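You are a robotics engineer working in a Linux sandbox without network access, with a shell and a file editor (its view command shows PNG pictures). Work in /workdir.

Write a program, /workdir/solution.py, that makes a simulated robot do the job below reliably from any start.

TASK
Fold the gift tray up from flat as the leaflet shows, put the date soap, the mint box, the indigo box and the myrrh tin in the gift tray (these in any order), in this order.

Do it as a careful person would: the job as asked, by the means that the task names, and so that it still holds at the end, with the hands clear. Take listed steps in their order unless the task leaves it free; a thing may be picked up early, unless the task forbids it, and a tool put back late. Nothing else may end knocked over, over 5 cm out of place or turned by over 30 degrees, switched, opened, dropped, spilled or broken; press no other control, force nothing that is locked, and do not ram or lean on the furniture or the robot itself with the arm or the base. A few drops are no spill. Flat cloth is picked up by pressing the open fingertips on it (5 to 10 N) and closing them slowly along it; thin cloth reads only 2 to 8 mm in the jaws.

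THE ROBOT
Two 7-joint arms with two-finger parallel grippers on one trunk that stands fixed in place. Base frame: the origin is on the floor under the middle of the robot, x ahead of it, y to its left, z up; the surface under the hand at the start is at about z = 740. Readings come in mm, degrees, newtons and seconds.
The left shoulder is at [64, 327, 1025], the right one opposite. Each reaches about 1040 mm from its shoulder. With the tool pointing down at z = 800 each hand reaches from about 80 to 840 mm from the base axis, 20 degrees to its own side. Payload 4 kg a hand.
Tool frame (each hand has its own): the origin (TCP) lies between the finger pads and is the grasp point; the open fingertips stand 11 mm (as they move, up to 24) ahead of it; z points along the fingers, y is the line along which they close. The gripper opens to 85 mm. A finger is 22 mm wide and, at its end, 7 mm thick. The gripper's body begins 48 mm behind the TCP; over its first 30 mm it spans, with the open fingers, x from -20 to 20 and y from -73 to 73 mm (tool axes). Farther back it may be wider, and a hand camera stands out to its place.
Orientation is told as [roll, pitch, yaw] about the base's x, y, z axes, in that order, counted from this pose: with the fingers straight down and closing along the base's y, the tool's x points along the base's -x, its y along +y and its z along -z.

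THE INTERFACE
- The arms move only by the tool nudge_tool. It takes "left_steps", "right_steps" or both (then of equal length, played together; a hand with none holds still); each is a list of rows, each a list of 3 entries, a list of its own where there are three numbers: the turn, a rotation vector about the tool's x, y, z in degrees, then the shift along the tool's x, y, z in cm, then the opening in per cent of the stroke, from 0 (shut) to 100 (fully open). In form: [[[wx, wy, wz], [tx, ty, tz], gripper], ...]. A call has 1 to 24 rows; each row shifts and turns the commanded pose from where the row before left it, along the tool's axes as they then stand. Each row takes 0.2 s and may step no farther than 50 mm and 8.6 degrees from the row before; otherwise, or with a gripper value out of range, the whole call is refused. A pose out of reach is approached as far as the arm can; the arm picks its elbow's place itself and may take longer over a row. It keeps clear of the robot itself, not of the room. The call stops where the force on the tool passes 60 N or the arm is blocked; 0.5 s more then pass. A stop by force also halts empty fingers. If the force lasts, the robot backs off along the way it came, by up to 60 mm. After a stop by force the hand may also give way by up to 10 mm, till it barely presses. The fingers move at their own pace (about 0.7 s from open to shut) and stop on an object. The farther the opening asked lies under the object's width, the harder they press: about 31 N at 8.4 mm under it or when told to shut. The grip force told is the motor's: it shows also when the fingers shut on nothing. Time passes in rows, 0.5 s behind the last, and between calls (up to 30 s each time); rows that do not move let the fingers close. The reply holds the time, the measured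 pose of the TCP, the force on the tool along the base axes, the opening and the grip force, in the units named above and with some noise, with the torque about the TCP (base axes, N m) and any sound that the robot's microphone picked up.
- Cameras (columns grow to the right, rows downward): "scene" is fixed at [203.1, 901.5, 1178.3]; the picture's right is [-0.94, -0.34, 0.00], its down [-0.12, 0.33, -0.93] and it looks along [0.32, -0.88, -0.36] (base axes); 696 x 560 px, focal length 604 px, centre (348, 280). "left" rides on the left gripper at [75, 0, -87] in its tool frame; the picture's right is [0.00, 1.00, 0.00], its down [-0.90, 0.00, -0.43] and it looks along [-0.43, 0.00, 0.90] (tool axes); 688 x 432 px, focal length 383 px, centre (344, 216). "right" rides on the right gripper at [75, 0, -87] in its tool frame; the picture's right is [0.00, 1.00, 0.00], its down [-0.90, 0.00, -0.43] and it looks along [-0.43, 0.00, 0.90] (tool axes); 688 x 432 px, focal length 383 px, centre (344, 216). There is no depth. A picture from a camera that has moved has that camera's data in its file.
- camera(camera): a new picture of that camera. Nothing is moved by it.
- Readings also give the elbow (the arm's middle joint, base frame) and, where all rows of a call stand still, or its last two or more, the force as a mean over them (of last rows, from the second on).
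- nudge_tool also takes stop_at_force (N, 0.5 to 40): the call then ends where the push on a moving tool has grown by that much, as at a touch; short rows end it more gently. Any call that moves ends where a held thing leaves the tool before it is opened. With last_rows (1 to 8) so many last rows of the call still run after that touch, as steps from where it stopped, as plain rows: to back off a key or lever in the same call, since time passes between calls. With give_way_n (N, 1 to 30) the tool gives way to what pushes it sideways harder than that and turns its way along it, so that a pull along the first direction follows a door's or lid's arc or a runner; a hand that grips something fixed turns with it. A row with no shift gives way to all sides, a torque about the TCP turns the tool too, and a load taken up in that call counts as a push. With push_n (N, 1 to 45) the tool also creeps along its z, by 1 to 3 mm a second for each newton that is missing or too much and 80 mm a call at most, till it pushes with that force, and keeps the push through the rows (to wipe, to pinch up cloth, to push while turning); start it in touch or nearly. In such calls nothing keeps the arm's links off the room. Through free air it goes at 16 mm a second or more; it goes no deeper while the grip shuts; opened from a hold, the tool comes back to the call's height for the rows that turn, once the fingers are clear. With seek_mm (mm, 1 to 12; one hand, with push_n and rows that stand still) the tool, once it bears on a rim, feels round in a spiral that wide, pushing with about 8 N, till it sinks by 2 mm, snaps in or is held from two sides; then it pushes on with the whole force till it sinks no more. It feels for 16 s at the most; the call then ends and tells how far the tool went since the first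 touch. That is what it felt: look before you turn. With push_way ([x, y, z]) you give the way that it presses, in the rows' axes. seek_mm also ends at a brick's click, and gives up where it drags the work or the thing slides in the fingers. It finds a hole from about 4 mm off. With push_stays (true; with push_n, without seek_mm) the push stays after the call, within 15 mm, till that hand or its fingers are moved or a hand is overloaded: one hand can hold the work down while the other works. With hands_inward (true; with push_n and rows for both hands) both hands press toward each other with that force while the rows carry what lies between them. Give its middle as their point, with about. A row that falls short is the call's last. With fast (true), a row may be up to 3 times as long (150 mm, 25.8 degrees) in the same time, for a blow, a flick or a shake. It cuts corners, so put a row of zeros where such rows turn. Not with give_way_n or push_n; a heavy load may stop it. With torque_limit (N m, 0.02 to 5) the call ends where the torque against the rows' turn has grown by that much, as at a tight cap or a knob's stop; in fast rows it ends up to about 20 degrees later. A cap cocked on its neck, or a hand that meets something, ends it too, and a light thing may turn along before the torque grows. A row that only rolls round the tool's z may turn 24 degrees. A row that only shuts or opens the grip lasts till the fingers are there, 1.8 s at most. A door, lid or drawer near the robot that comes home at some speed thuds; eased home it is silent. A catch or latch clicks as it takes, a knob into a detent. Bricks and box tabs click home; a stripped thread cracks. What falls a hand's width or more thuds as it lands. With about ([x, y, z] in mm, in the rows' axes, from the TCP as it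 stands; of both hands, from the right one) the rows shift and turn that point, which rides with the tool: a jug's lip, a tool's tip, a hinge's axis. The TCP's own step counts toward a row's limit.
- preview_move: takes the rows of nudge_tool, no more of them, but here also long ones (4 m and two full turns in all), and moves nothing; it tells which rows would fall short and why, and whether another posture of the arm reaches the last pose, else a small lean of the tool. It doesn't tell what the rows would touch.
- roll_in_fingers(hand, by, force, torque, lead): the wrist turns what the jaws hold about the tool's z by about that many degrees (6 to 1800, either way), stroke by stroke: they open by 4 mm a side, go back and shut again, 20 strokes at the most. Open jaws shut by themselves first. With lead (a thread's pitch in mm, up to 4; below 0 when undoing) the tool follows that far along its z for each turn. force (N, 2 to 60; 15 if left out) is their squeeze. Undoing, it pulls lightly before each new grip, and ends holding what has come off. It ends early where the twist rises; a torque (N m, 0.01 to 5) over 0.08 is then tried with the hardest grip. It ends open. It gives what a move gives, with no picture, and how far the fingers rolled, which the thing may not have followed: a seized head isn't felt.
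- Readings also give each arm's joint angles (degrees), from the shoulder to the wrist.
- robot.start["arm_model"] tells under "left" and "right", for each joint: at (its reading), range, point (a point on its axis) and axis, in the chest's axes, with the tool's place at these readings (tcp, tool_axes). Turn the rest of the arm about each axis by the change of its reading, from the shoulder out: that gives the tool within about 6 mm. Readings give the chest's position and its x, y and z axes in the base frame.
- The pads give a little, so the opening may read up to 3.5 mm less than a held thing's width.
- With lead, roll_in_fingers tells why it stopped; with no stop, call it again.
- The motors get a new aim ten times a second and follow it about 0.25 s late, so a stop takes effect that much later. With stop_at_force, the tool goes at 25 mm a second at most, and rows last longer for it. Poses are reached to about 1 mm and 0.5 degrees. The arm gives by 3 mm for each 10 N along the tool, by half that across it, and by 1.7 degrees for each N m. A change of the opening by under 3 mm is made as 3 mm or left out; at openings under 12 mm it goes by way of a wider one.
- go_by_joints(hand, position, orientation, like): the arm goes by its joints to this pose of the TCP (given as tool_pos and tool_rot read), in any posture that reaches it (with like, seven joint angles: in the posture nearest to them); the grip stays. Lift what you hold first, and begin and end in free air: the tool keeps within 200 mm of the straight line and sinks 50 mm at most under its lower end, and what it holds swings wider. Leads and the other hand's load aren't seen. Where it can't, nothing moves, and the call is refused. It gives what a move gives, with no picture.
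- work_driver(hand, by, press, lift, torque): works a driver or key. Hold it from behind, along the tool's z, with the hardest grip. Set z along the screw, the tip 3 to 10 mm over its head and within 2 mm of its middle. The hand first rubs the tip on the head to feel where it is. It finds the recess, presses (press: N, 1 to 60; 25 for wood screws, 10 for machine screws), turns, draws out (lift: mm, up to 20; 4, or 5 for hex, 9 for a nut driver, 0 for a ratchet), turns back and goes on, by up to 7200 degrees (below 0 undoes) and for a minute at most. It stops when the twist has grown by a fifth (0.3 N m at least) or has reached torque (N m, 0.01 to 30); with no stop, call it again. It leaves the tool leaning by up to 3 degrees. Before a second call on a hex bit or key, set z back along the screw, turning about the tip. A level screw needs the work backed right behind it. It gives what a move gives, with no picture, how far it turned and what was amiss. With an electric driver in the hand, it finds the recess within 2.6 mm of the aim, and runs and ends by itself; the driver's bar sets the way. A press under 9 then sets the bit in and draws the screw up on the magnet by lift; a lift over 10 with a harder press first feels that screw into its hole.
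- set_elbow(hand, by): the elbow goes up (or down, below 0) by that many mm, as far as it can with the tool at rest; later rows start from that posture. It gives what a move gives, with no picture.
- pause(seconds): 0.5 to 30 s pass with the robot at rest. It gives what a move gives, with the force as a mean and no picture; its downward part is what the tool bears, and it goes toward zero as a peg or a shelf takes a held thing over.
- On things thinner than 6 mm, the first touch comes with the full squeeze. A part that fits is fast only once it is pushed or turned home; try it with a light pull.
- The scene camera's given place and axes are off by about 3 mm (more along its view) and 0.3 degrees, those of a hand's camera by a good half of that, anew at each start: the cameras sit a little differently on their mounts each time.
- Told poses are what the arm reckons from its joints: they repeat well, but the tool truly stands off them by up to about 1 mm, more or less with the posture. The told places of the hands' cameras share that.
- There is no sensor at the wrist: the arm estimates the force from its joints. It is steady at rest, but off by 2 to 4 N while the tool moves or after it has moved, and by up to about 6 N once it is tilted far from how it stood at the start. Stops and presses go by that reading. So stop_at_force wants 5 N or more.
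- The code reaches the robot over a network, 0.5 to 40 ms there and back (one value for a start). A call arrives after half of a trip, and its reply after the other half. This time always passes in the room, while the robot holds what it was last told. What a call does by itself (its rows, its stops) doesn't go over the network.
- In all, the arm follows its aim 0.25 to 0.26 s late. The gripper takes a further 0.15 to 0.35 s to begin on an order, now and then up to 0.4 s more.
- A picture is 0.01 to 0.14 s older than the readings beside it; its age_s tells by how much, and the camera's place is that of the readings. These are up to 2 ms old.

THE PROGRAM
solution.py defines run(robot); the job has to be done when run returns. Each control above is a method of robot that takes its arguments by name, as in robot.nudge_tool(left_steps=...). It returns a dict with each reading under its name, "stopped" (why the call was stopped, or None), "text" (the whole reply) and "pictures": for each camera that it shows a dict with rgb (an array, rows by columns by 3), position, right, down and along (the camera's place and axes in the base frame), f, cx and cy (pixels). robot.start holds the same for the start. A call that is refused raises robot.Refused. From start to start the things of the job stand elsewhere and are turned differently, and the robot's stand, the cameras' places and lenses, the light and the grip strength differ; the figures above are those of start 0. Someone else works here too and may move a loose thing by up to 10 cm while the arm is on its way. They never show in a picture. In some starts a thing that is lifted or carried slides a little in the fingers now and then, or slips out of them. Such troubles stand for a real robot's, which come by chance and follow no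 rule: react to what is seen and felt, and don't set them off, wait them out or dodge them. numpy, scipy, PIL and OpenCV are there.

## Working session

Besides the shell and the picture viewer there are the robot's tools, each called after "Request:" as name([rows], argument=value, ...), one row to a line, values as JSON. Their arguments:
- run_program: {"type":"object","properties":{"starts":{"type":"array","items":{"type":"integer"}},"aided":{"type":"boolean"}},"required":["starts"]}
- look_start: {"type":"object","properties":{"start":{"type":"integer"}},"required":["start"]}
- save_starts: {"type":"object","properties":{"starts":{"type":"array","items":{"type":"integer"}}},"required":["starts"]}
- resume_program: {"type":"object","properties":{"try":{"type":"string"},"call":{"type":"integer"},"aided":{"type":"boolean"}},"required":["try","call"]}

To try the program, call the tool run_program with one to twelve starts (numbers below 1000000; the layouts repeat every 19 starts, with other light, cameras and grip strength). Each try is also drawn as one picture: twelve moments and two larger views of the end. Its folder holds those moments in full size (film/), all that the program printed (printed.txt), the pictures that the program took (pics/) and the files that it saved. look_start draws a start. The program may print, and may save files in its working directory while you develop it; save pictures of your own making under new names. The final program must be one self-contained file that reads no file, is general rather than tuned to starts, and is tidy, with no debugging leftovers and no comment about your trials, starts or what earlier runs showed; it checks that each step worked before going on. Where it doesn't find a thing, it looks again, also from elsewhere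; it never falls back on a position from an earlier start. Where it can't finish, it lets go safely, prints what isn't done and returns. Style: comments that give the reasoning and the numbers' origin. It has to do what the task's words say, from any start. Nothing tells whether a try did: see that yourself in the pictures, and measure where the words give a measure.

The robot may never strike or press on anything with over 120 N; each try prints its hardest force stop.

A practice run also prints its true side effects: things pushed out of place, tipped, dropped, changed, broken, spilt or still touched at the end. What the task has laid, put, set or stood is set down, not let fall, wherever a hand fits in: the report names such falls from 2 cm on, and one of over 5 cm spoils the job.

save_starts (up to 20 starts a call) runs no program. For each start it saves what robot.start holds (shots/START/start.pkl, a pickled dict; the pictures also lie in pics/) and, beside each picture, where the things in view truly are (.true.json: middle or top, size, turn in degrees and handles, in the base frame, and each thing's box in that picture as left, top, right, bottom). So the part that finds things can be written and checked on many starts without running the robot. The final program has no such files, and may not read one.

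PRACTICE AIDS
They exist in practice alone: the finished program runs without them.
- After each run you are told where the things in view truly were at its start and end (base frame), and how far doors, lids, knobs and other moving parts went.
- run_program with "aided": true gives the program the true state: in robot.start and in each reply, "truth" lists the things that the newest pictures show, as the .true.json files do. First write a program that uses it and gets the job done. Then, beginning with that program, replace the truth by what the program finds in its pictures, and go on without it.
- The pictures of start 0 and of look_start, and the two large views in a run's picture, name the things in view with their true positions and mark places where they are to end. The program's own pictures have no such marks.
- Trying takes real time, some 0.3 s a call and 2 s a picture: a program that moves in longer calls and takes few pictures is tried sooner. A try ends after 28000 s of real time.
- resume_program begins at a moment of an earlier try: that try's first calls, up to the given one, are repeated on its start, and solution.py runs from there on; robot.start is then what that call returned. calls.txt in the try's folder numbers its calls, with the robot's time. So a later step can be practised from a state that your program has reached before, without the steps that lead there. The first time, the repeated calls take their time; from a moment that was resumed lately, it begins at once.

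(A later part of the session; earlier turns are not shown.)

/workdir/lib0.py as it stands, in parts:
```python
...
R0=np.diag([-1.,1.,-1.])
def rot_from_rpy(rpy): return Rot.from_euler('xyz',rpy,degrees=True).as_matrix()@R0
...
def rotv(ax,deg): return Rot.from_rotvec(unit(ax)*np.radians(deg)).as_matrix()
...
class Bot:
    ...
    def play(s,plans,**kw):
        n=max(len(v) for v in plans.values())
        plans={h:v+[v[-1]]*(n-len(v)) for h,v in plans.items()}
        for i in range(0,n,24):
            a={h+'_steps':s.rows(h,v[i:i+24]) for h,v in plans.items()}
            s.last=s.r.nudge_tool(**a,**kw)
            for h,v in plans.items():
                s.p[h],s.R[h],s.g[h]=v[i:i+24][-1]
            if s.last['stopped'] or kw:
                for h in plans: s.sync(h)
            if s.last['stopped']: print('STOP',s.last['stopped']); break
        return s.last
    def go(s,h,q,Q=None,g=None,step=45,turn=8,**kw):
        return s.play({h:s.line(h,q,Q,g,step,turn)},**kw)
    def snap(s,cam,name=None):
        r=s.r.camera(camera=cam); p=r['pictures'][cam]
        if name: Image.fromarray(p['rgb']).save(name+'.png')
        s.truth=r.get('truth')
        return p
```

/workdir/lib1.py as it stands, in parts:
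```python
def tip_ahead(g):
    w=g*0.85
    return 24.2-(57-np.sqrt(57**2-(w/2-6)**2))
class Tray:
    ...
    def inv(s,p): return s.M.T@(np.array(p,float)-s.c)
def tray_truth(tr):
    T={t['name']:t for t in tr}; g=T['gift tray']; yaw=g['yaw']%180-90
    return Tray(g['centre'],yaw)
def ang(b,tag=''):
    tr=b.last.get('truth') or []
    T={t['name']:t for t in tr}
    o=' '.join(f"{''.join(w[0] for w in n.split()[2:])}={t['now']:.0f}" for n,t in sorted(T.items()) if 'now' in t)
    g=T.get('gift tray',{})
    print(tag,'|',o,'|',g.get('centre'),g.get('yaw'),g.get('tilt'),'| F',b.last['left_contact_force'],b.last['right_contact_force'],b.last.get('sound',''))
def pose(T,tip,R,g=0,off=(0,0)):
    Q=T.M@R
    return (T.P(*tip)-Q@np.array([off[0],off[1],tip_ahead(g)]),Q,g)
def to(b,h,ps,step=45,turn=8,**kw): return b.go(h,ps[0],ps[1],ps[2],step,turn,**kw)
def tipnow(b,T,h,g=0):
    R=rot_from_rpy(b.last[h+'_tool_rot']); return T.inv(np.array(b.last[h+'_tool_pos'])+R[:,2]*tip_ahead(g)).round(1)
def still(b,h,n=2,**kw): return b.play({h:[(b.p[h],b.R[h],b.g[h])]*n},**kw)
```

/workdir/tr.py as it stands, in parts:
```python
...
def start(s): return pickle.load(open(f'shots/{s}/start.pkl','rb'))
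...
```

```bash
cd /workdir; head -30 runs/003_start15/printed.txt | cut -c1-250; cat > mont.py <<'E'
import sys,glob,os
from PIL import Image, ImageDraw
# usage: mont.py run [pattern] [cols] [scale] [from] [to]
run=sorted(glob.glob(f'runs/{sys.argv[1]}*'))[0]
pat=sys.argv[2] if len(sys.argv)>2 else '*'
cols=int(sys.argv[3]) if len(sys.argv)>3 else 3
sc=float(sys.argv[4]) if len(sys.argv)>4 else 0.8
fs=[f for p in pat.split(',') for f in sorted(glob.glob(f'{run}/pics/{p}.png')) if '/000_' not in f]
if len(sys.argv)>5: fs=fs[int(sys.argv[5]):int(sys.argv[6]) if len(sys.argv)>6 else None]
ims=[Image.open(f) for f in fs]
w=int(max(i.size[0] for i in ims)*sc); h=int(max(i.size[1] for i in ims)*sc)
M=Image.new('RGB',(w*cols,h*((len(ims)+cols-1)//cols)))
for k,(f,i) in enumerate(zip(fs,ims)):
    j=i.resize((int(i.size[0]*sc),int(i.size[1]*sc)),Image.LANCZOS); ImageDraw.Draw(j).text((3,3),os.path.basename(f),fill=(255,255,0)); M.paste(j,((k%cols)*w,(k//cols)*h))
M.save('/tmp/a.png'); print(M.size,len(ims))
E
python3 mont.py 003
```

```text
[559. -31. 740.] -2.0
[ 0.         -0.42261826 -0.90630779]
STOP stopped in row 9 (left hand): the force on the tool changed by as much as was asked; the commanded pose now lies on the row's line, as far along as the tool got
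[ 0.5 70.2  4.3]
time_s: 7.2
left_tool_pos: [562.5, 49.4, 764.7]
left_tool_rot: [-25.4, -0.3, -2.2]
left_contact_force: [-4.6, 5.1, 20.1]
left_mean force: [-4.3, 4.43, 16.99]
left_still pressing with: 20
left_ft_torque: [-0.09, 0.11, -0.07]
left_opening: 0.0
left_grip_force: 23.9
left_joint angles: [-7.9, 60.9, -44.
hold | bw=0 fw=0 lbe=0 lfe=0 liw=-0 low=0 lwt=-0 rbe=0 rfe=0 row=0 | [559.0, -31.0, 741.0] -92.0 0 | F [-4.6, 5.1, 20.1] [-0.3, -0.5, -0.5] 
STOP stopped in row 5 (right hand): the force on the tool changed by as much as was asked; the commanded pose now lies on the row's line, as far along as the tool got
[-136.5  -49.8    0.2] [-136.44539586  -49.79220771   24.1       ]
touch | bw=0 fw=0 lbe=0 lfe=0 liw=-0 low=0 lwt=-0 rfe=0 row=0 rwt=0 | [559.0, -31.0, 741.0] -92.0 0 | F [-4.4, 4.9, 19.9] [1.3, 0.1, 1.0] 
-132 [-130.9  -49.6    0.5] | bw=0 fw=0 lbe=0 lfe=0 liw=-0 low=0 lwt=-0 rfe=0 row=0 rwt=-0 | [559.0, -31.0, 741.0] -92.0 0 | F [-4.4, 4.7, 20.0] [0.0, -0.1, 0.9] 
-130 [-129.9  -49.7    0.4] | bw=0 fw=0 lbe=0 lfe=0 liw=-0 low=0 lwt=-0 rfe=0 row=0 rwt=-0 | [559.0, -31.0, 741.0] -92.0 0 | F [-4.4, 4.7, 19.9] [-0.8, 0.2, 1.0] 
-129 [-128.5  -49.9    0.5] | bw=0 fw=0 lbe=0 lfe=0 liw=-0 low=0 lwt=-0 rfe=0 row=0 rwt=-0 | [559.0, -31.0, 741.0] -92.0 0 | F [-4.3, 4.6, 19.9] [-0.7, 0.7, 0.5] 
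-128 [-127.9  -49.5    0.6] | bw=0 fw=0 lbe=0 lfe=0 liw=-0 low=0 lwt=-0 rfe=0 row=0 rwt=-0 | [559.0, -31.0, 741.0] -92.0 0 | F [-4.2, 4.5, 19.8] [-0.8, 0.9, 0.2] 
-127.5 [-127.4  -49.6    0. ] | bw=0 fw=0 lbe=0 lfe=0 liw=-0 low=0 lwt=-0 rfe=0 row=0 rwt=-0 | [560.0, -31.0, 741.0] -92.0 0 | F [-4.2, 4.4, 19.5] [-2.9, 0.4, 0.8] 
-127 [-126.8  -49.9    0.5] | bw=0 fw=0 lbe=0 lfe=0 liw=-0 low=0 lwt=-0 rfe=0 row=0 rwt=0 | [560.0, -31.0, 741.0] -91.0 0 | F [-3.9, 3.9, 19.5] [-3.0, 0.9, 0.5] 
-126.5 [-126.7  -49.9    0.5] | bw=0 fw=0 lbe=0 lfe=0 liw=-0 low=0 lwt=-0 rfe=0 row=0 rwt=0 | [560.0, -31.0, 741.0] -91.0 0 | F [-3.7, 3.9, 19.6] [-2.7, 0.6, 0.5] 
3 [-125.5  -49.4    3. ] | bw=0 fw=0 lbe=0 lfe=0 liw=-0 low=0 lwt=-0 rfe=0 row=0 rwt=0 | [560.0, -31.0, 741.0] -91.0 0 | F [-3.8, 3.9, 19.4] [0.5, -0.6, -0.4] 
6 [-125.2  -49.6    6.1] | bw=0 fw=0 lbe=0 lfe=0 liw=-0 low=0 lwt=-0 rfe=0 row=0 rwt=0 | [560.0, -31.0, 741.0] -91.0 0 | F [-3.7, 3.9, 19.7] [1.0, -0.1, 1.0] 
10 [-125.4  -50.2    8.9] | bw=0 fw=0 lbe=0 lfe=0 liw=-0 low=0 lwt=-0 rfe=0 row=0 rwt=0 | [560.0, -31.0, 741.0] -91.0 0 | F [-3.6, 3.9, 19.6] [1.1, 0.6, -0.8] 
15 [-124.2  -50.2   13.3] | bw=0 fw=0 lbe=0 lfe=0 liw=-0 low=0 lwt=-0 rfe=0 row=0 rwt=0 | [560.0, -31.0, 741.0] -91.0 0 | F [-3.5, 3.9, 19.5] [0.7, -0.7, -0.5] 
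20 [-122.9  -49.6   17.2] | bw=0 fw=0 lbe=0 lfe=0 liw=-0 low=0 lwt=-0 rfe=0 row=0 rwt=0 | [560.0, -31.0, 741.0] -91.0 0 | F [-3.6, 3.8, 19.5] [-0.1, -0.8, -0.4] 
(1668, 896) 6
```

View /tmp/a.png

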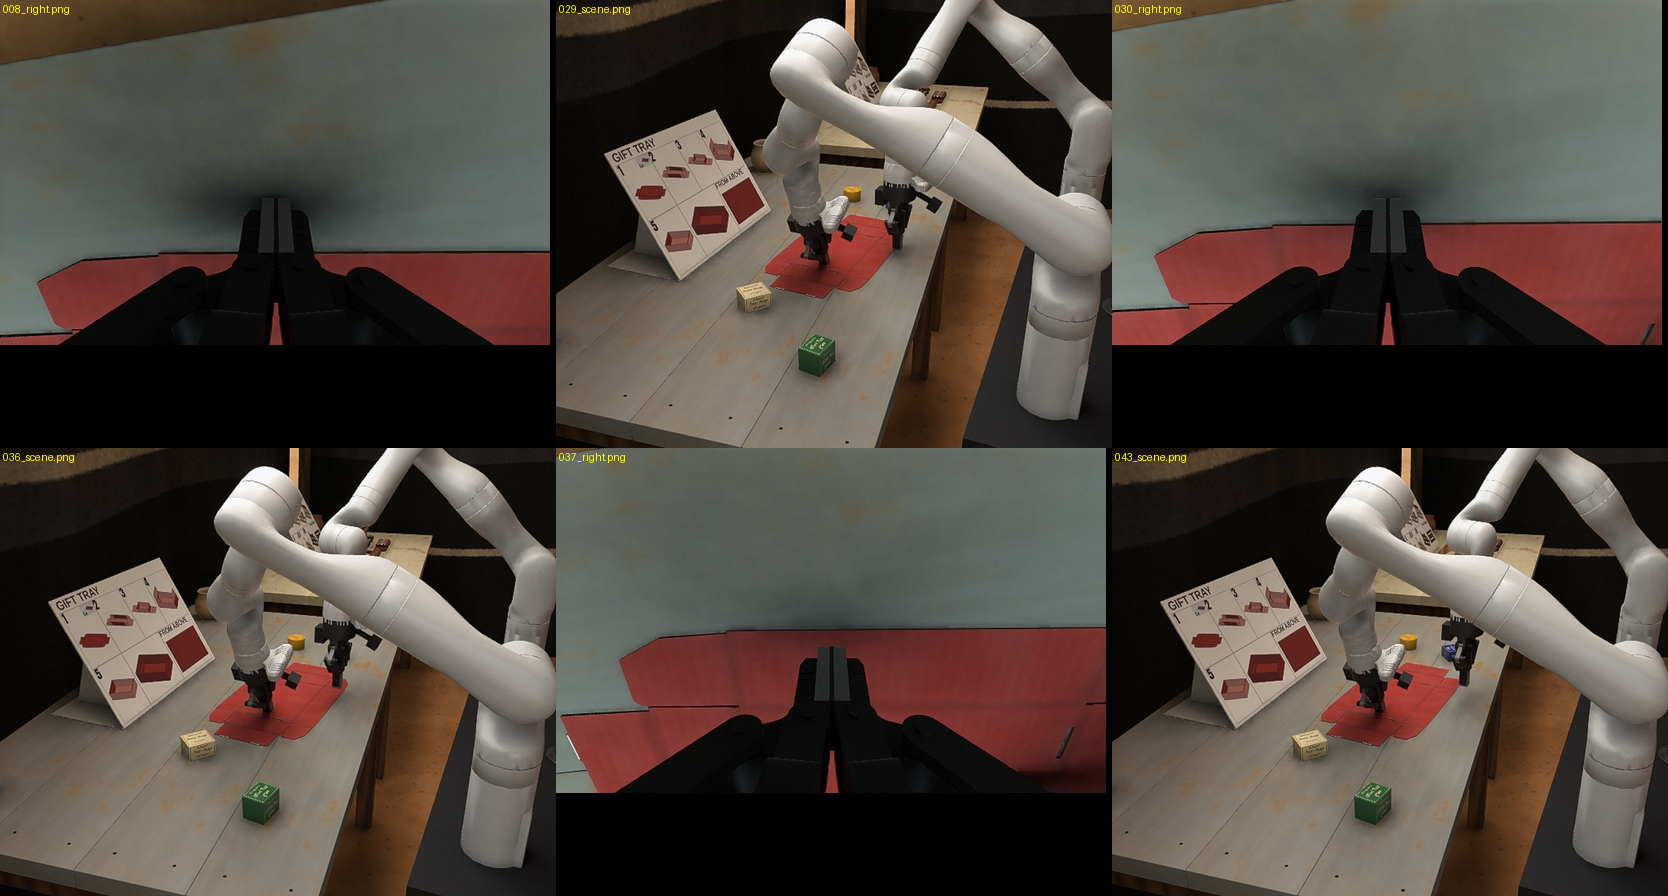

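```bash
cd /workdir; cat > exp.py <<'E'
def run(robot):
    b=Bot(robot); T=tray_truth(robot.start['truth']); print(T.c,T.yaw)
    RL=rotv([0,1,0],15)@R0
    to(b,'right',pose(T,(-135,-100,150),R0))
    to(b,'left',pose(T,(50,20,40),RL,100))
    to(b,'left',pose(T,(50,20,-5),RL,100),step=5,stop_at_force=6); print(tipnow(b,T,'left',100))
    r=still(b,'left',5,push_n=30,push_stays=True,push_way=(b.R['left'].T@[0,0,-1]).tolist()); ang(b,'hold')
    to(b,'right',pose(T,(-135,0,20),R0))
    to(b,'right',pose(T,(-135,0,-5),R0),step=5,stop_at_force=6); print(tipnow(b,T,'right'),T.inv(b.p['right'])); ang(b,'touch')
    z0=tipnow(b,T,'right')[2]
    b.snap('right')
    for a in (-130,-128,-127,-126,-125):
        to(b,'right',pose(T,(a,0,z0),R0)); still(b,'right',3); ang(b,f'{a} {tipnow(b,T,"right")}')
    for th in (1,2,3,6,10,15,20,30,40,50,60):
        t=np.radians(th)
        to(b,'right',pose(T,(-66-11-48*np.cos(t),0,z0+48*np.sin(t)),R0),step=1); ang(b,f'{th} {tipnow(b,T,"right")}')
        if th in(10,40): b.snap('scene');b.snap('right')
    p=tipnow(b,T,'right')
    to(b,'right',pose(T,(-150,0,p[2]),R0)); ang(b,'free')
    b.last=robot.pause(seconds=3); ang(b,'later'); b.snap('scene')
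E
cat lib0.py lib1.py exp.py > solution.py
```

```text
(no output)
```

Request:
run_program(starts=[15], aided=true)

```text
start 15: the program ran to its end; ended at 43 s after 35 calls; force stops 0; side effects: gift tray is still touched; picture: runs/004_start15/film.png
truly, at the start (base frame, mm): gift tray middle [559.0, -31.0, 741.0], turned -92.0 degrees; date soap middle [620.0, 257.0, 757.0], turned -129.0 degrees; gift tray inside top [563.0, -31.0, 742.0], turned -92.0 degrees; mint box middle [424.0, 388.0, 762.0], turned -97.0 degrees; indigo box middle [515.0, -325.0, 755.0], turned 132.0 degrees; myrrh tin middle [651.0, -351.0, 756.0], turned -28.0 degrees; gift tray left inner wall middle [565.0, 157.0, 741.0], turned to 0.0 degrees (shut 90.0, open 0.0); gift tray left wall top middle [564.0, 130.0, 741.0], turned to 0.0 degrees (shut 90.0, open 0.0); gift tray right wall top middle [555.0, -191.0, 741.0], turned to 0.0 degrees (shut 90.0, open 0.0); gift tray right inner wall middle [554.0, -219.0, 741.0], turned to 0.0 degrees (shut 90.0, open 0.0); gift tray right front ear middle [465.0, -161.0, 741.0], turned to 0.0 degrees (shut 90.0, open 0.0); gift tray right outer wall middle [555.0, -163.0, 741.0], turned to 0.0 degrees (shut 90.0, open 0.0); gift tray left front ear middle [473.0, 105.0, 741.0], turned to 0.0 degrees (shut 90.0, open 0.0); gift tray left outer wall middle [563.0, 101.0, 741.0], turned to 0.0 degrees (shut 90.0, open 0.0); gift tray right back ear middle [646.0, -166.0, 741.0], turned to 0.0 degrees (shut 90.0, open 0.0); gift tray left back ear middle [654.0, 99.0, 741.0], turned to 0.0 degrees (shut 90.0, open 0.0)
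truly, at the end (base frame, mm): gift tray middle [562.0, -32.0, 741.0], turned -92.0 degrees; date soap middle [620.0, 257.0, 757.0], turned -129.0 degrees; gift tray inside top [566.0, -32.0, 742.0], turned -92.0 degrees; mint box middle [424.0, 388.0, 762.0], turned -97.0 degrees; indigo box middle [515.0, -325.0, 755.0], turned 132.0 degrees; myrrh tin middle [651.0, -351.0, 756.0], turned -28.0 degrees; gift tray back wall middle [654.0, -34.0, 741.0], turned to 0.0 degrees (shut 90.0, open 0.0); gift tray front wall middle [470.0, -29.0, 741.0], turned to 0.8 degrees (shut 90.0, open 0.0); gift tray left back ear middle [656.0, 98.0, 741.0], turned to 0.0 degrees (shut 90.0, open 0.0); gift tray left outer wall middle [565.0, 100.0, 741.0], turned to 0.0 degrees (shut 90.0, open 0.0); gift tray left wall top middle [566.0, 128.0, 741.0], turned to -0.0 degrees (shut 90.0, open 0.0); gift tray right back ear middle [648.0, -167.0, 741.0], turned to 0.0 degrees (shut 90.0, open 0.0); gift tray left front ear middle [475.0, 103.0, 741.0], turned to 0.0 degrees (shut 90.0, open 0.0); gift tray right outer wall middle [558.0, -164.0, 741.0], turned to 0.0 degrees (shut 90.0, open 0.0); gift tray right front ear middle [467.0, -162.0, 741.0], turned to 0.0 degrees (shut 90.0, open 0.0); gift tray left inner wall middle [567.0, 156.0, 741.0], turned to -0.0 degrees (shut 90.0, open 0.0)
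truly, parts that move: gift tray left inner wall turns from 90 (shut) to 0 (open) degrees: 0 at the start, 0 to 0 on the way, -0 at the end; gift tray left wall top turns from 90 (shut) to 0 (open) degrees: 0 at the start, 0 to 0 on the way, -0 at the end; gift tray right wall top turns from 90 (shut) to 0 (open) degrees: 0 at the start, 0 to 0 on the way, -0 at the end; gift tray right inner wall turns from 90 (shut) to 0 (open) degrees: 0 at the start, 0 to 0 on the way, 0 at the end; gift tray right front ear turns from 90 (shut) to 0 (open) degrees: 0 at the start, 0 to 0 on the way, 0 at the end; gift tray right outer wall turns from 90 (shut) to 0 (open) degrees: 0 at the start, 0 to 0 on the way, 0 at the end; gift tray left front ear turns from 90 (shut) to 0 (open) degrees: 0 at the start, 0 to 0 on the way, 0 at the end; gift tray left outer wall turns from 90 (shut) to 0 (open) degrees: 0 at the start, 0 to 0 on the way, 0 at the end
rfe=0 row=0 | [561.0, -31.0, 741.0] -92.0 0 | F [-8.3, 3.8, 28.5] [0.3, 0.1, 2.8] 
-126 [-127.6    0.6    0.3] | bw=0 fw=0 lbe=0 lfe=0 liw=-0 low=0 lwt=0 rbe=0 rfe=0 row=0 | [561.0, -31.0, 741.0] -92.0 0 | F [-8.1, 3.8, 28.4] [-0.6, 0.4, 3.1] 
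-125 [-1.267e+02  3.000e-01  1.000e-01] | bw=0 fw=0 lbe=0 lfe=0 liw=-0 low=0 lwt=0 rbe=0 rfe=0 row=0 | [561.0, -32.0, 741.0] -92.0 0 | F [-7.7, 3.5, 28.1] [-1.8, -0.1, 3.9] 
1 [-1.266e+02  3.000e-01  1.000e-01] | bw=0 fw=0 lbe=0 lfe=0 liw=-0 low=0 lwt=0 rbe=0 rfe=0 row=0 | [561.0, -32.0, 741.0] -92.0 0 | F [-7.6, 3.4, 28.2] [-0.4, -0.2, 1.1] 
2 [-126.8    0.2    1.6] | bw=0 fw=1 lbe=0 lfe=0 liw=-0 low=0 lwt=0 rbe=0 rfe=0 row=0 | [561.0, -32.0, 741.0] -92.0 0 | F [-7.4, 3.4, 28.2] [-1.6, -0.5, 0.3] 
3 [-126.7    0.6    1.9] | bw=0 fw=1 lbe=0 lfe=0 liw=-0 low=0 lwt=0 rbe=0 rfe=0 row=0 | [561.0, -32.0, 741.0] -92.0 0 | F [-7.4, 3.2, 28.1] [-1.4, -0.5, 0.2] 
6 [-125.     0.5    4.9] | bw=0 fw=1 lbe=0 lfe=0 liw=-0 low=0 lwt=0 rbe=0 rfe=0 row=0 | [561.0, -32.0, 741.0] -92.0 0 | F [-7.6, 3.7, 29.4] [-0.4, -1.5, 0.2] 
10 [-125.4    0.4    7.6] | bw=0 fw=1 lbe=0 lfe=0 liw=-0 low=0 lwt=-0 rbe=0 rfe=0 row=0 | [561.0, -32.0, 741.0] -92.0 0 | F [-7.4, 3.5, 29.4] [0.8, 0.1, -0.5] 
15 [-124.4    0.9   11.8] | bw=0 fw=1 lbe=0 lfe=0 liw=-0 low=0 lwt=-0 rbe=0 rfe=0 row=0 rwt=-0 | [561.0, -32.0, 741.0] -92.0 0 | F [-7.2, 3.3, 29.3] [0.6, -1.0, 0.3] 
20 [-122.8    1.    15.7] | bw=0 fw=1 lbe=0 lfe=0 liw=-0 low=0 lwt=-0 rbe=0 rfe=0 row=0 rwt=-0 | [561.0, -32.0, 741.0] -92.0 0 | F [-7.1, 3.2, 29.3] [0.4, -0.6, -1.6] 
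30 [-118.6    0.8   22.9] | bw=0 fw=1 lbe=0 lfe=0 liw=-0 low=0 lwt=-0 rbe=0 rfe=0 row=0 rwt=-0 | [561.0, -32.0, 741.0] -92.0 0 | F [-6.9, 3.1, 29.2] [0.5, 1.0, -0.4] 
40 [-114.6    0.5   30.2] | bw=0 fw=1 lbe=0 lfe=0 liw=-0 low=0 lwt=-0 rbe=0 rfe=0 row=0 rwt=-0 | [561.0, -32.0, 741.0] -92.0 0 | F [-6.6, 3.1, 29.2] [-1.3, -0.8, -0.9] 
50 [-108.6    0.5   37.1] | bw=0 fw=1 lbe=0 lfe=0 liw=-0 low=0 lwt=-0 rbe=0 rfe=0 row=0 | [561.0, -32.0, 741.0] -92.0 0 | F [-6.4, 2.8, 29.0] [0.2, -0.1, -0.2] 
60 [-100.9    1.1   41.4] | bw=0 fw=1 lbe=0 lfe=0 liw=-0 low=0 lwt=-0 rbe=0 rfe=0 row=0 | [561.0, -32.0, 741.0] -92.0 0 | F [-6.3, 2.7, 28.9] [-0.2, -0.1, -0.4] 
free | bw=0 fw=1 lbe=0 lfe=0 liw=-0 low=0 lwt=-0 rbe=0 rfe=0 row=0 | [561.0, -32.0, 741.0] -92.0 0 | F [-6.0, 2.5, 28.9] [1.6, -0.7, 0.0] 
later | bw=0 fw=1 lbe=0 lfe=0 liw=-0 low=0 lwt=-0 rbe=0 rfe=0 row=0 | [562.0, -32.0, 741.0] -92.0 0 | F [-5.7, 2.3, 28.7] [1.7, -0.7, -0.2]
```

```bash
cd /workdir; head -22 $(ls -d runs/*|tail -1)/printed.txt | cut -c1-250
```

```text
[559. -31. 740.] -2.0
STOP stopped in row 9 (left hand): the force on the tool changed by as much as was asked; the commanded pose now lies on the row's line, as far along as the tool got
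[50.5 19.6  5.3]
hold | bw=0 fw=0 lbe=0 lfe=0 liw=0 low=0 lwt=0 rbe=0 rfe=0 row=0 | [560.0, -31.0, 741.0] -92.0 0 | F [-10.0, 5.1, 29.1] [-0.2, -0.3, 0.0] 
STOP stopped in row 5 (right hand): the force on the tool changed by as much as was asked; the commanded pose now lies on the row's line, as far along as the tool got
[-135.2    0.2    0.3] [-135.08876918    0.185583     24.2       ]
touch | bw=0 fw=0 lbe=0 lfe=0 liw=0 low=0 lwt=0 rbe=0 rfe=0 row=0 | [560.0, -31.0, 741.0] -92.0 0 | F [-9.4, 4.5, 28.8] [0.7, -0.8, 1.2] 
-130 [-130.7   -0.     0.3] | bw=0 fw=0 lbe=0 lfe=0 liw=0 low=0 lwt=0 rbe=0 rfe=0 row=0 | [560.0, -31.0, 741.0] -92.0 0 | F [-8.8, 4.2, 28.7] [1.1, -0.6, 2.0] 
-128 [-129.5    0.7    0.2] | bw=0 fw=0 lbe=0 lfe=0 liw=-0 low=0 lwt=0 rbe=0 rfe=0 row=0 | [560.0, -31.0, 741.0] -92.0 0 | F [-8.5, 4.0, 28.4] [-0.3, -1.4, 3.1] 
-127 [-128.1    0.9    0.3] | bw=0 fw=0 lbe=0 lfe=0 liw=-0 low=0 lwt=0 rbe=0 rfe=0 row=0 | [561.0, -31.0, 741.0] -92.0 0 | F [-8.3, 3.8, 28.5] [0.3, 0.1, 2.8] 
-126 [-127.6    0.6    0.3] | bw=0 fw=0 lbe=0 lfe=0 liw=-0 low=0 lwt=0 rbe=0 rfe=0 row=0 | [561.0, -31.0, 741.0] -92.0 0 | F [-8.1, 3.8, 28.4] [-0.6, 0.4, 3.1] 
-125 [-1.267e+02  3.000e-01  1.000e-01] | bw=0 fw=0 lbe=0 lfe=0 liw=-0 low=0 lwt=0 rbe=0 rfe=0 row=0 | [561.0, -32.0, 741.0] -92.0 0 | F [-7.7, 3.5, 28.1] [-1.8, -0.1, 3.9] 
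1 [-1.266e+02  3.000e-01  1.000e-01] | bw=0 fw=0 lbe=0 lfe=0 liw=-0 low=0 lwt=0 rbe=0 rfe=0 row=0 | [561.0, -32.0, 741.0] -92.0 0 | F [-7.6, 3.4, 28.2] [-0.4, -0.2, 1.1] 
2 [-126.8    0.2    1.6] | bw=0 fw=1 lbe=0 lfe=0 liw=-0 low=0 lwt=0 rbe=0 rfe=0 row=0 | [561.0, -32.0, 741.0] -92.0 0 | F [-7.4, 3.4, 28.2] [-1.6, -0.5, 0.3] 
3 [-126.7    0.6    1.9] | bw=0 fw=1 lbe=0 lfe=0 liw=-0 low=0 lwt=0 rbe=0 rfe=0 row=0 | [561.0, -32.0, 741.0] -92.0 0 | F [-7.4, 3.2, 28.1] [-1.4, -0.5, 0.2] 
6 [-125.     0.5    4.9] | bw=0 fw=1 lbe=0 lfe=0 liw=-0 low=0 lwt=0 rbe=0 rfe=0 row=0 | [561.0, -32.0, 741.0] -92.0 0 | F [-7.6, 3.7, 29.4] [-0.4, -1.5, 0.2] 
10 [-125.4    0.4    7.6] | bw=0 fw=1 lbe=0 lfe=0 liw=-0 low=0 lwt=-0 rbe=0 rfe=0 row=0 | [561.0, -32.0, 741.0] -92.0 0 | F [-7.4, 3.5, 29.4] [0.8, 0.1, -0.5] 
15 [-124.4    0.9   11.8] | bw=0 fw=1 lbe=0 lfe=0 liw=-0 low=0 lwt=-0 rbe=0 rfe=0 row=0 rwt=-0 | [561.0, -32.0, 741.0] -92.0 0 | F [-7.2, 3.3, 29.3] [0.6, -1.0, 0.3] 
20 [-122.8    1.    15.7] | bw=0 fw=1 lbe=0 lfe=0 liw=-0 low=0 lwt=-0 rbe=0 rfe=0 row=0 rwt=-0 | [561.0, -32.0, 741.0] -92.0 0 | F [-7.1, 3.2, 29.3] [0.4, -0.6, -1.6] 
30 [-118.6    0.8   22.9] | bw=0 fw=1 lbe=0 lfe=0 liw=-0 low=0 lwt=-0 rbe=0 rfe=0 row=0 rwt=-0 | [561.0, -32.0, 741.0] -92.0 0 | F [-6.9, 3.1, 29.2] [0.5, 1.0, -0.4] 
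40 [-114.6    0.5   30.2] | bw=0 fw=1 lbe=0 lfe=0 liw=-0 low=0 lwt=-0 rbe=0 rfe=0 row=0 rwt=-0 | [561.0, -32.0, 741.0] -92.0 0 | F [-6.6, 3.1, 29.2] [-1.3, -0.8, -0.9] 
50 [-108.6    0.5   37.1] | bw=0 fw=1 lbe=0 lfe=0 liw=-0 low=0 lwt=-0 rbe=0 rfe=0 row=0 | [561.0, -32.0, 741.0] -92.0 0 | F [-6.4, 2.8, 29.0] [0.2, -0.1, -0.2] 
```

```bash
cd /workdir; cat > exp.py <<'E'
def run(robot):
    b=Bot(robot); T=tray_truth(robot.start['truth']); print(T.c,T.yaw)
    RL=R0
    to(b,'right',pose(T,(-135,-100,150),R0))
    to(b,'left',pose(T,(50,10,40),RL,100))
    to(b,'left',pose(T,(50,10,-5),RL,100),step=5,stop_at_force=6); print(tipnow(b,T,'left',100))
    r=still(b,'left',5,push_n=30,push_stays=True,push_way=(b.R['left'].T@[0,0,-1]).tolist()); ang(b,'hold')
    to(b,'right',pose(T,(-135,0,20),R0))
    to(b,'right',pose(T,(-135,0,-5),R0),step=5,stop_at_force=6); print(tipnow(b,T,'right'),T.inv(b.p['right'])); ang(b,'touch')
    z0=tipnow(b,T,'right')[2]
    b.snap('right')
    to(b,'right',pose(T,(-120,0,z0),R0),step=3,stop_at_force=7);  ang(b,f'{tipnow(b,T,"right")}')
    way=(b.R['right'].T@T.M@[1,0,0]).tolist()
    still(b,'right',4,push_n=8,push_way=way); ang(b,f'{tipnow(b,T,"right")}')
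    for k in range(8):
        b.go('right',b.p['right']+[0,0,2 if k<2 else 5],step=1.5,push_n=8,push_way=way); ang(b,f'{tipnow(b,T,"right")}')
        if k in(3,7): b.snap('scene');b.snap('right')
    p=tipnow(b,T,'right')
    to(b,'right',pose(T,(-150,0,p[2]),R0)); ang(b,'free')
    b.last=robot.pause(seconds=3); ang(b,'later'); b.snap('scene')
E
cat lib0.py lib1.py exp.py > solution.py
```

```text
(no output)
```

Request:
run_program(starts=[15], aided=true)

```text
start 15: the program ran to its end; ended at 29 s after 24 calls; force stops 0; side effects: gift tray is still touched; picture: runs/005_start15/film.png
truly, at the start (base frame, mm): gift tray middle [559.0, -31.0, 741.0], turned -92.0 degrees; date soap middle [620.0, 257.0, 757.0], turned -129.0 degrees; gift tray inside top [563.0, -31.0, 742.0], turned -92.0 degrees; mint box middle [424.0, 388.0, 762.0], turned -97.0 degrees; indigo box middle [515.0, -325.0, 755.0], turned 132.0 degrees; myrrh tin middle [651.0, -351.0, 756.0], turned -28.0 degrees; gift tray left inner wall middle [565.0, 157.0, 741.0], turned to 0.0 degrees (shut 90.0, open 0.0); gift tray left wall top middle [564.0, 130.0, 741.0], turned to 0.0 degrees (shut 90.0, open 0.0); gift tray right wall top middle [555.0, -191.0, 741.0], turned to 0.0 degrees (shut 90.0, open 0.0); gift tray right inner wall middle [554.0, -219.0, 741.0], turned to 0.0 degrees (shut 90.0, open 0.0); gift tray right front ear middle [465.0, -161.0, 741.0], turned to 0.0 degrees (shut 90.0, open 0.0); gift tray right outer wall middle [555.0, -163.0, 741.0], turned to 0.0 degrees (shut 90.0, open 0.0); gift tray left front ear middle [473.0, 105.0, 741.0], turned to 0.0 degrees (shut 90.0, open 0.0); gift tray left outer wall middle [563.0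, 101.0, 741.0], turned to 0.0 degrees (shut 90.0, open 0.0); gift tray right back ear middle [646.0, -166.0, 741.0], turned to 0.0 degrees (shut 90.0, open 0.0); gift tray left back ear middle [654.0, 99.0, 741.0], turned to 0.0 degrees (shut 90.0, open 0.0)
truly, at the end (base frame, mm): gift tray middle [564.0, -32.0, 741.0], turned -91.0 degrees; date soap middle [620.0, 257.0, 757.0], turned -129.0 degrees; gift tray inside top [568.0, -32.0, 742.0], turned -91.0 degrees; mint box middle [424.0, 388.0, 762.0], turned -97.0 degrees; indigo box middle [515.0, -325.0, 755.0], turned 132.0 degrees; myrrh tin middle [651.0, -351.0, 756.0], turned -28.0 degrees; gift tray back wall middle [656.0, -35.0, 741.0], turned to 0.1 degrees (shut 90.0, open 0.0); gift tray front wall middle [472.0, -30.0, 742.0], turned to 1.1 degrees (shut 90.0, open 0.0); gift tray left back ear middle [658.0, 98.0, 741.0], turned to 0.4 degrees (shut 90.0, open 0.0); gift tray left outer wall middle [567.0, 100.0, 741.0], turned to 0.2 degrees (shut 90.0, open 0.0); gift tray right back ear middle [651.0, -167.0, 741.0], turned to 0.1 degrees (shut 90.0, open 0.0); gift tray right outer wall middle [561.0, -164.0, 741.0], turned to 0.1 degrees (shut 90.0, open 0.0); gift tray left front ear middle [477.0, 102.0, 741.0], turned to 0.0 degrees (shut 90.0, open 0.0); gift tray right front ear middle [470.0, -163.0, 742.0], turned to 0.1 degrees (shut 90.0, open 0.0); gift tray left wall top middle [568.0, 128.0, 741.0], turned to 0.0 degrees (shut 90.0, open 0.0); gift tray right wall top middle [560.0, -193.0, 741.0], turned to -0.0 degrees (shut 90.0, open 0.0)
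truly, parts that move: gift tray left inner wall turns from 90 (shut) to 0 (open) degrees: 0 at the start, 0 to 0 on the way, -0 at the end; gift tray left wall top turns from 90 (shut) to 0 (open) degrees: 0 at the start, 0 to 0 on the way, 0 at the end; gift tray right wall top turns from 90 (shut) to 0 (open) degrees: 0 at the start, 0 to 0 on the way, -0 at the end; gift tray right inner wall turns from 90 (shut) to 0 (open) degrees: 0 at the start, 0 to 0 on the way, 0 at the end; gift tray right front ear turns from 90 (shut) to 0 (open) degrees: 0 at the start, 0 to 0.1 on the way, 0.1 at the end; gift tray right outer wall turns from 90 (shut) to 0 (open) degrees: 0 at the start, 0 to 0.1 on the way, 0.1 at the end; gift tray left front ear turns from 90 (shut) to 0 (open) degrees: 0 at the start, 0 to 0 on the way, 0 at the end; gift tray left outer wall turns from 90 (shut) to 0 (open) degrees: 0 at the start, 0 to 0.3 on the way, 0.2 at the end
w=-0 low=0 lwt=-0 rbe=0 rfe=0 row=0 rwt=-0 | [560.0, -31.0, 741.0] -92.0 0 | F [-8.1, 4.6, 29.2] [0.9, 0.3, 1.0] 
STOP stopped in row 5 (right hand): the force on the tool changed by as much as was asked; the commanded pose now lies on the row's line, as far along as the tool got
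[-135.2   -0.7    0.3] [-135.16078867   -0.61741961   24.2       ]
touch | bw=0 fw=0 lbe=0 lfe=0 low=0 lwt=-0 rbe=0 rfe=0 row=0 rwt=-0 | [560.0, -31.0, 741.0] -92.0 0 | F [-7.6, 4.3, 29.4] [2.2, -0.1, 0.8] 
STOP stopped in row 6 (right hand): the force on the tool changed by as much as was asked; the commanded pose now lies on the row's line, as far along as the tool got
[-1.271e+02  1.000e-01  3.000e-01] | bw=0 fw=0 lbe=0 lfe=0 low=0 lwt=0 rbe=0 rfe=0 row=0 rwt=-0 | [561.0, -31.0, 741.0] -92.0 0 | F [-4.8, 2.0, 27.9] [0.3, -0.2, 0.5] 
[-126.     0.2    0.4] | bw=0 fw=-0 lbe=0 lfe=0 low=0 lwt=0 rbe=0 rfe=0 row=0 rwt=-0 | [561.0, -32.0, 741.0] -92.0 0 | F [-4.6, 2.2, 29.4] [-8.0, -1.3, 5.0] 
[-124.7    0.2    0.4] | bw=0 fw=0 lbe=0 lfe=0 low=0 lwt=0 rbe=0 rfe=0 row=0 rwt=-0 | [563.0, -32.0, 741.0] -92.0 0 | F [-3.1, 1.3, 29.1] [-4.7, 0.3, 1.5] 
[-124.3    0.3    2.3] | bw=0 fw=2 lbe=0 lfe=0 low=0 lwt=0 rbe=0 rfe=0 row=0 rwt=-0 | [563.0, -32.0, 741.0] -92.0 0 | F [-2.7, 1.3, 28.7] [-6.8, -0.2, -0.5] 
[-116.    -0.5    9.1] | bw=0 fw=1 lbe=0 lfe=0 low=0 lwt=0 rbe=0 rfe=0 row=0 rwt=-0 | [564.0, -32.0, 741.0] -91.0 0 | F [-2.3, 1.4, 29.2] [1.1, -0.3, -0.2] 
[-101.3   -0.2   13.3] | bw=0 fw=1 lbe=0 lfe=0 low=0 lwt=0 rbe=0 rfe=0 row=0 rwt=-0 | [564.0, -32.0, 741.0] -91.0 0 | F [-2.4, 1.3, 29.4] [-1.5, -0.3, -0.4] 
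[-91.7  -0.1  18.6] | bw=0 fw=1 lbe=0 lfe=0 low=0 lwt=0 rbe=0 rfe=0 row=0 rwt=-0 | [564.0, -32.0, 741.0] -91.0 0 | F [-2.3, 1.3, 29.3] [0.0, -0.4, 0.1] 
[-77.7  -0.2  23.2] | bw=0 fw=1 lbe=0 lfe=0 low=0 lwt=0 rbe=0 rfe=0 row=0 rwt=-0 | [564.0, -32.0, 741.0] -91.0 0 | F [-2.4, 1.3, 29.3] [-0.2, 1.0, 0.2] 
[-70.9   0.7  26.2] | bw=0 fw=1 lbe=0 lfe=0 low=0 lwt=0 rbe=0 rfe=0 row=0 rwt=-0 | [564.0, -32.0, 741.0] -91.0 0 | F [0.9, 0.8, 29.6] [-4.0, -1.7, -3.1] 
[-69.2   0.7  29.6] | bw=0 fw=1 lbe=0 lfe=0 low=0 lwt=0 rbe=0 rfe=0 row=0 rwt=-0 | [564.0, -32.0, 741.0] -91.0 0 | F [2.1, 0.3, 29.2] [-6.0, 0.0, -3.9] 
free | bw=0 fw=1 lbe=0 lfe=0 low=0 lwt=0 rbe=0 rfe=0 row=0 rwt=-0 | [564.0, -32.0, 741.0] -91.0 0 | F [-1.1, 2.6, 31.1] [1.5, -0.1, 0.4] 
later | bw=0 fw=1 lbe=0 lfe=0 low=0 lwt=0 rbe=0 rfe=0 row=0 rwt=-0 | [564.0, -32.0, 741.0] -91.0 0 | F [-1.0, 2.6, 31.1] [1.5, -0.1, 0.3]
```

```bash
cd /workdir; head -12 $(ls -d runs/*|tail -1)/printed.txt | cut -c1-250
```

```text
[559. -31. 740.] -2.0
STOP stopped in row 9 (left hand): the force on the tool changed by as much as was asked; the commanded pose now lies on the row's line, as far along as the tool got
[50.9  8.9  2.5]
hold | bw=0 fw=0 lbe=0 liw=-0 low=0 lwt=-0 rbe=0 rfe=0 row=0 rwt=-0 | [560.0, -31.0, 741.0] -92.0 0 | F [-8.1, 4.6, 29.2] [0.9, 0.3, 1.0] 
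STOP stopped in row 5 (right hand): the force on the tool changed by as much as was asked; the commanded pose now lies on the row's line, as far along as the tool got
[-135.2   -0.7    0.3] [-135.16078867   -0.61741961   24.2       ]
touch | bw=0 fw=0 lbe=0 lfe=0 low=0 lwt=-0 rbe=0 rfe=0 row=0 rwt=-0 | [560.0, -31.0, 741.0] -92.0 0 | F [-7.6, 4.3, 29.4] [2.2, -0.1, 0.8] 
STOP stopped in row 6 (right hand): the force on the tool changed by as much as was asked; the commanded pose now lies on the row's line, as far along as the tool got
[-1.271e+02  1.000e-01  3.000e-01] | bw=0 fw=0 lbe=0 lfe=0 low=0 lwt=0 rbe=0 rfe=0 row=0 rwt=-0 | [561.0, -31.0, 741.0] -92.0 0 | F [-4.8, 2.0, 27.9] [0.3, -0.2, 0.5] 
[-126.     0.2    0.4] | bw=0 fw=-0 lbe=0 lfe=0 low=0 lwt=0 rbe=0 rfe=0 row=0 rwt=-0 | [561.0, -32.0, 741.0] -92.0 0 | F [-4.6, 2.2, 29.4] [-8.0, -1.3, 5.0] 
[-124.7    0.2    0.4] | bw=0 fw=0 lbe=0 lfe=0 low=0 lwt=0 rbe=0 rfe=0 row=0 rwt=-0 | [563.0, -32.0, 741.0] -92.0 0 | F [-3.1, 1.3, 29.1] [-4.7, 0.3, 1.5] 
[-124.3    0.3    2.3] | bw=0 fw=2 lbe=0 lfe=0 low=0 lwt=0 rbe=0 rfe=0 row=0 rwt=-0 | [563.0, -32.0, 741.0] -92.0 0 | F [-2.7, 1.3, 28.7] [-6.8, -0.2, -0.5] 
```

```bash
cd /workdir; sed -i "s/={t\['now'\]:.0f}\" for n,t in sorted(T.items()) if 'now' in t)/={t['now']:.1f}\" for n,t in sorted(T.items()) if 'now' in t and abs(t['now'])>0.45)/" lib1.py; cat > exp.py <<'E'
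def run(robot):
    b=Bot(robot); T=tray_truth(robot.start['truth']); print(T.c,T.yaw)
    RL=R0
    to(b,'right',pose(T,(-135,-100,150),R0))
    to(b,'left',pose(T,(50,10,40),RL,100))
    to(b,'left',pose(T,(50,10,-5),RL,100),step=5,stop_at_force=6); print(tipnow(b,T,'left',100))
    r=still(b,'left',5,push_n=30,push_stays=True,push_way=(b.R['left'].T@[0,0,-1]).tolist()); ang(b,'hold')
    to(b,'right',pose(T,(-135,0,20),R0))
    to(b,'right',pose(T,(-135,0,-5),R0),step=5,stop_at_force=6); print(tipnow(b,T,'right'),T.inv(b.p['right'])); ang(b,'touch')
    z0=tipnow(b,T,'right')[2]
    b.snap('right')
    for depth,n in ((0.8,2),(1.5,2),(1.5,6),(2.5,2),(2.5,6)):
        to(b,'right',pose(T,(-138,0,z0+5),R0));to(b,'right',pose(T,(-138,0,z0),R0))
        to(b,'right',pose(T,(-115,0,z0),R0),step=3,stop_at_force=5);  ang(b,f'edge {tipnow(b,T,"right")}')
        a0=tipnow(b,T,'right')[0]
        ps=[pose(T,(a0+depth,0,z0),R0)]*2
        for th in np.linspace(0,20,n+1)[1:]:
            t=np.radians(th); ps.append(pose(T,(a0+depth+51*(1-np.cos(t)),0,z0+51*np.sin(t)),R0))
        b.play({'right':ps}); ang(b,f'{depth} {n} {tipnow(b,T,"right")}')
        p=tipnow(b,T,'right')
        to(b,'right',pose(T,(-150,0,p[2]),R0)); ang(b,'free')
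E
cat lib0.py lib1.py exp.py > solution.py; sed -i "s/print('STOP',s.last\['stopped'\])/print('STOP',s.last['stopped'][:60]) if 'as was asked' not in s.last['stopped'] else None/" lib0.py; cat lib0.py lib1.py exp.py > solution.py
```

```text
(no output)
```

Request:
run_program(starts=[15], aided=true)

```text
start 15: the program ran to its end; ended at 39 s after 32 calls; force stops 0; side effects: gift tray is still touched; picture: runs/006_start15/film.png
truly, at the start (base frame, mm): gift tray middle [559.0, -31.0, 741.0], turned -92.0 degrees; date soap middle [620.0, 257.0, 757.0], turned -129.0 degrees; gift tray inside top [563.0, -31.0, 742.0], turned -92.0 degrees; mint box middle [424.0, 388.0, 762.0], turned -97.0 degrees; indigo box middle [515.0, -325.0, 755.0], turned 132.0 degrees; myrrh tin middle [651.0, -351.0, 756.0], turned -28.0 degrees; gift tray left inner wall middle [565.0, 157.0, 741.0], turned to 0.0 degrees (shut 90.0, open 0.0); gift tray left wall top middle [564.0, 130.0, 741.0], turned to 0.0 degrees (shut 90.0, open 0.0); gift tray right wall top middle [555.0, -191.0, 741.0], turned to 0.0 degrees (shut 90.0, open 0.0); gift tray right inner wall middle [554.0, -219.0, 741.0], turned to 0.0 degrees (shut 90.0, open 0.0); gift tray right front ear middle [465.0, -161.0, 741.0], turned to 0.0 degrees (shut 90.0, open 0.0); gift tray right outer wall middle [555.0, -163.0, 741.0], turned to 0.0 degrees (shut 90.0, open 0.0); gift tray left front ear middle [473.0, 105.0, 741.0], turned to 0.0 degrees (shut 90.0, open 0.0); gift tray left outer wall middle [563.0, 101.0, 741.0], turned to 0.0 degrees (shut 90.0, open 0.0); gift tray right back ear middle [646.0, -166.0, 741.0], turned to 0.0 degrees (shut 90.0, open 0.0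); gift tray left back ear middle [654.0, 99.0, 741.0], turned to 0.0 degrees (shut 90.0, open 0.0)
truly, at the end (base frame, mm): gift tray middle [562.0, -32.0, 741.0], turned -92.0 degrees; date soap middle [620.0, 257.0, 757.0], turned -129.0 degrees; gift tray inside top [566.0, -32.0, 742.0], turned -92.0 degrees; mint box middle [424.0, 388.0, 762.0], turned -97.0 degrees; myrrh tin middle [651.0, -351.0, 756.0], turned -28.0 degrees; gift tray back wall middle [654.0, -34.0, 741.0], turned to 0.0 degrees (shut 90.0, open 0.0); gift tray front wall middle [469.0, -29.0, 741.0], turned to 0.8 degrees (shut 90.0, open 0.0); gift tray left back ear middle [656.0, 98.0, 741.0], turned to 0.0 degrees (shut 90.0, open 0.0); gift tray left outer wall middle [565.0, 100.0, 741.0], turned to 0.2 degrees (shut 90.0, open 0.0); gift tray right back ear middle [648.0, -167.0, 741.0], turned to 0.0 degrees (shut 90.0, open 0.0); gift tray right outer wall middle [558.0, -164.0, 741.0], turned to 0.0 degrees (shut 90.0, open 0.0); gift tray left front ear middle [475.0, 103.0, 741.0], turned to 0.0 degrees (shut 90.0, open 0.0); gift tray right front ear middle [467.0, -162.0, 741.0], turned to 0.0 degrees (shut 90.0, open 0.0); gift tray left wall top middle [566.0, 129.0, 741.0], turned to -0.0 degrees (shut 90.0, open 0.0); gift tray right wall top middle [557.0, -192.0, 741.0], turned to -0.0 degrees (shut 90.0, open 0.0); gift tray left inner wall middle [567.0, 156.0, 741.0], turned to -0.0 degrees (shut 90.0, open 0.0)
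truly, parts that move: gift tray left inner wall turns from 90 (shut) to 0 (open) degrees: 0 at the start, 0 to 0 on the way, -0 at the end; gift tray left wall top turns from 90 (shut) to 0 (open) degrees: 0 at the start, 0 to 0 on the way, -0 at the end; gift tray right wall top turns from 90 (shut) to 0 (open) degrees: 0 at the start, 0 to 0 on the way, -0 at the end; gift tray right inner wall turns from 90 (shut) to 0 (open) degrees: 0 at the start, 0 to 0 on the way, 0 at the end; gift tray right front ear turns from 90 (shut) to 0 (open) degrees: 0 at the start, 0 to 0 on the way, 0 at the end; gift tray right outer wall turns from 90 (shut) to 0 (open) degrees: 0 at the start, 0 to 0 on the way, 0 at the end; gift tray left front ear turns from 90 (shut) to 0 (open) degrees: 0 at the start, 0 to 0 on the way, 0 at the end; gift tray left outer wall turns from 90 (shut) to 0 (open) degrees: 0 at the start, 0 to 0.2 on the way, 0.2 at the end
[559. -31. 740.] -2.0
[50.9  8.9  2.5]
hold |  | [560.0, -31.0, 741.0] -92.0 0 | F [-8.1, 4.6, 29.2] [0.9, 0.3, 1.0] 
[-135.2   -0.7    0.3] [-135.16078867   -0.61741961   24.2       ]
touch |  | [560.0, -31.0, 741.0] -92.0 0 | F [-7.6, 4.3, 29.4] [2.2, -0.1, 0.8] 
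edge [-127.1    0.3    0.4] |  | [561.0, -31.0, 741.0] -92.0 0 | F [-4.7, 1.3, 28.5] [-0.1, -0.1, 0.2] 
0.8 2 [-123.9    0.4   17.1] | fw=1.1 | [561.0, -31.0, 741.0] -92.0 0 | F [-4.4, 1.1, 28.7] [-0.1, 0.5, -1.6] 
free | fw=1.1 | [561.0, -31.0, 741.0] -92.0 0 | F [-4.4, 1.0, 28.4] [1.8, -0.5, 0.7] 
edge [-126.5    0.6    0.2] | fw=1.0 | [561.0, -31.0, 741.0] -92.0 0 | F [-4.2, 0.9, 28.6] [-0.9, -0.3, 2.1] 
1.5 2 [-121.2   -0.8   17. ] |  | [561.0, -32.0, 741.0] -92.0 0 | F [-4.1, 0.8, 28.4] [0.0, -0.6, -0.9] 
free |  | [561.0, -32.0, 741.0] -92.0 0 | F [-4.0, 0.9, 28.5] [3.0, 0.1, 0.5] 
edge [-133.6   -0.2    0.2] |  | [561.0, -32.0, 741.0] -92.0 0 | F [-3.9, 0.7, 28.4] [0.7, -0.3, 2.3] 
1.5 6 [-128.8   -0.5   17.4] |  | [561.0, -32.0, 741.0] -92.0 0 | F [-3.8, 0.6, 28.3] [-0.4, -0.4, -0.4] 
free |  | [561.0, -32.0, 741.0] -92.0 0 | F [-3.9, 0.7, 28.5] [2.0, -0.5, -0.7] 
edge [-126.1    0.2    0.2] |  | [561.0, -32.0, 741.0] -92.0 0 | F [-4.0, 0.6, 29.8] [-1.8, 0.0, 2.6] 
2.5 2 [-120.4   -0.2   17.4] | fw=0.8 | [561.0, -32.0, 741.0] -92.0 0 | F [-3.9, 0.5, 29.7] [0.0, -1.0, -1.1] 
free | fw=0.8 | [561.0, -32.0, 741.0] -92.0 0 | F [-3.9, 0.4, 29.7] [0.3, -0.5, -0.1] 
edge [-136.     0.3    0.5] | fw=0.8 | [561.0, -32.0, 741.0] -92.0 0 | F [-3.9, 0.5, 29.8] [1.0, 0.2, 0.9] 
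2.5 6 [-129.9   -0.2   17.3] | fw=0.8 | [562.0, -32.0, 741.0] -92.0 0 | F [-3.9, 0.4, 29.6] [0.4, 0.0, -0.9] 
free | fw=0.8 | [562.0, -32.0, 741.0] -92.0 0 | F [-3.7, 0.4, 29.4] [1.5, -0.4, -0.2]
```

```bash
cd /workdir; cat > exp.py <<'E'
def run(robot):
    b=Bot(robot); T=tray_truth(robot.start['truth']); print(T.c,T.yaw)
    RL=R0
    to(b,'right',pose(T,(-135,-100,150),R0))
    to(b,'left',pose(T,(55,50,40),rotv([0,1,0],10)@R0,100))
    to(b,'left',pose(T,(55,50,-5),rotv([0,1,0],10)@R0,100),step=5,stop_at_force=6); print(tipnow(b,T,'left',100))
    r=still(b,'left',5,push_n=30,push_stays=True,push_way=(b.R['left'].T@[0,0,-1]).tolist()); ang(b,'hold')
    for name,R,g,off in (('side',R0,0,(-11,0)),('back',rotv([0,0,1],90)@R0,0,(0,-7)),('pad',rotv([0,1,0],-4)@rotv([0,0,1],90)@R0,60,(0,25.5))):
        def tp():
            Q=rot_from_rpy(b.last['right_tool_rot']); return T.inv(np.array(b.last['right_tool_pos'])+Q@[off[0],off[1],tip_ahead(g)]).round(1)
        P=lambda a,z: pose(T,(a,-10,z),R,g,off)
        to(b,'right',P(-121,20)); still(b,'right',3)
        to(b,'right',P(-121,-5),step=5,stop_at_force=6); z0=tp()[2]; ang(b,f'{name} touch {tp()}')
        b.snap('right'); b.snap('scene')
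        way=(b.R['right'].T@T.M@[1,0,0]).tolist()
        still(b,'right',8,push_n=8,push_way=way); ang(b,f'{tp()}')
        a0=tp()[0]
        for k in range(10):
            b.go('right',b.p['right']+[0,0,1.5 if k<6 else 3],step=1.5,push_n=8,push_way=way); ang(b,f'{tp()}')
            if tp()[0]>a0+6: break
        p=tp()
        to(b,'right',P(-135,p[2]+5)); ang(b,'free')
E
cat lib0.py lib1.py exp.py > solution.py
```

```text
(no output)
```

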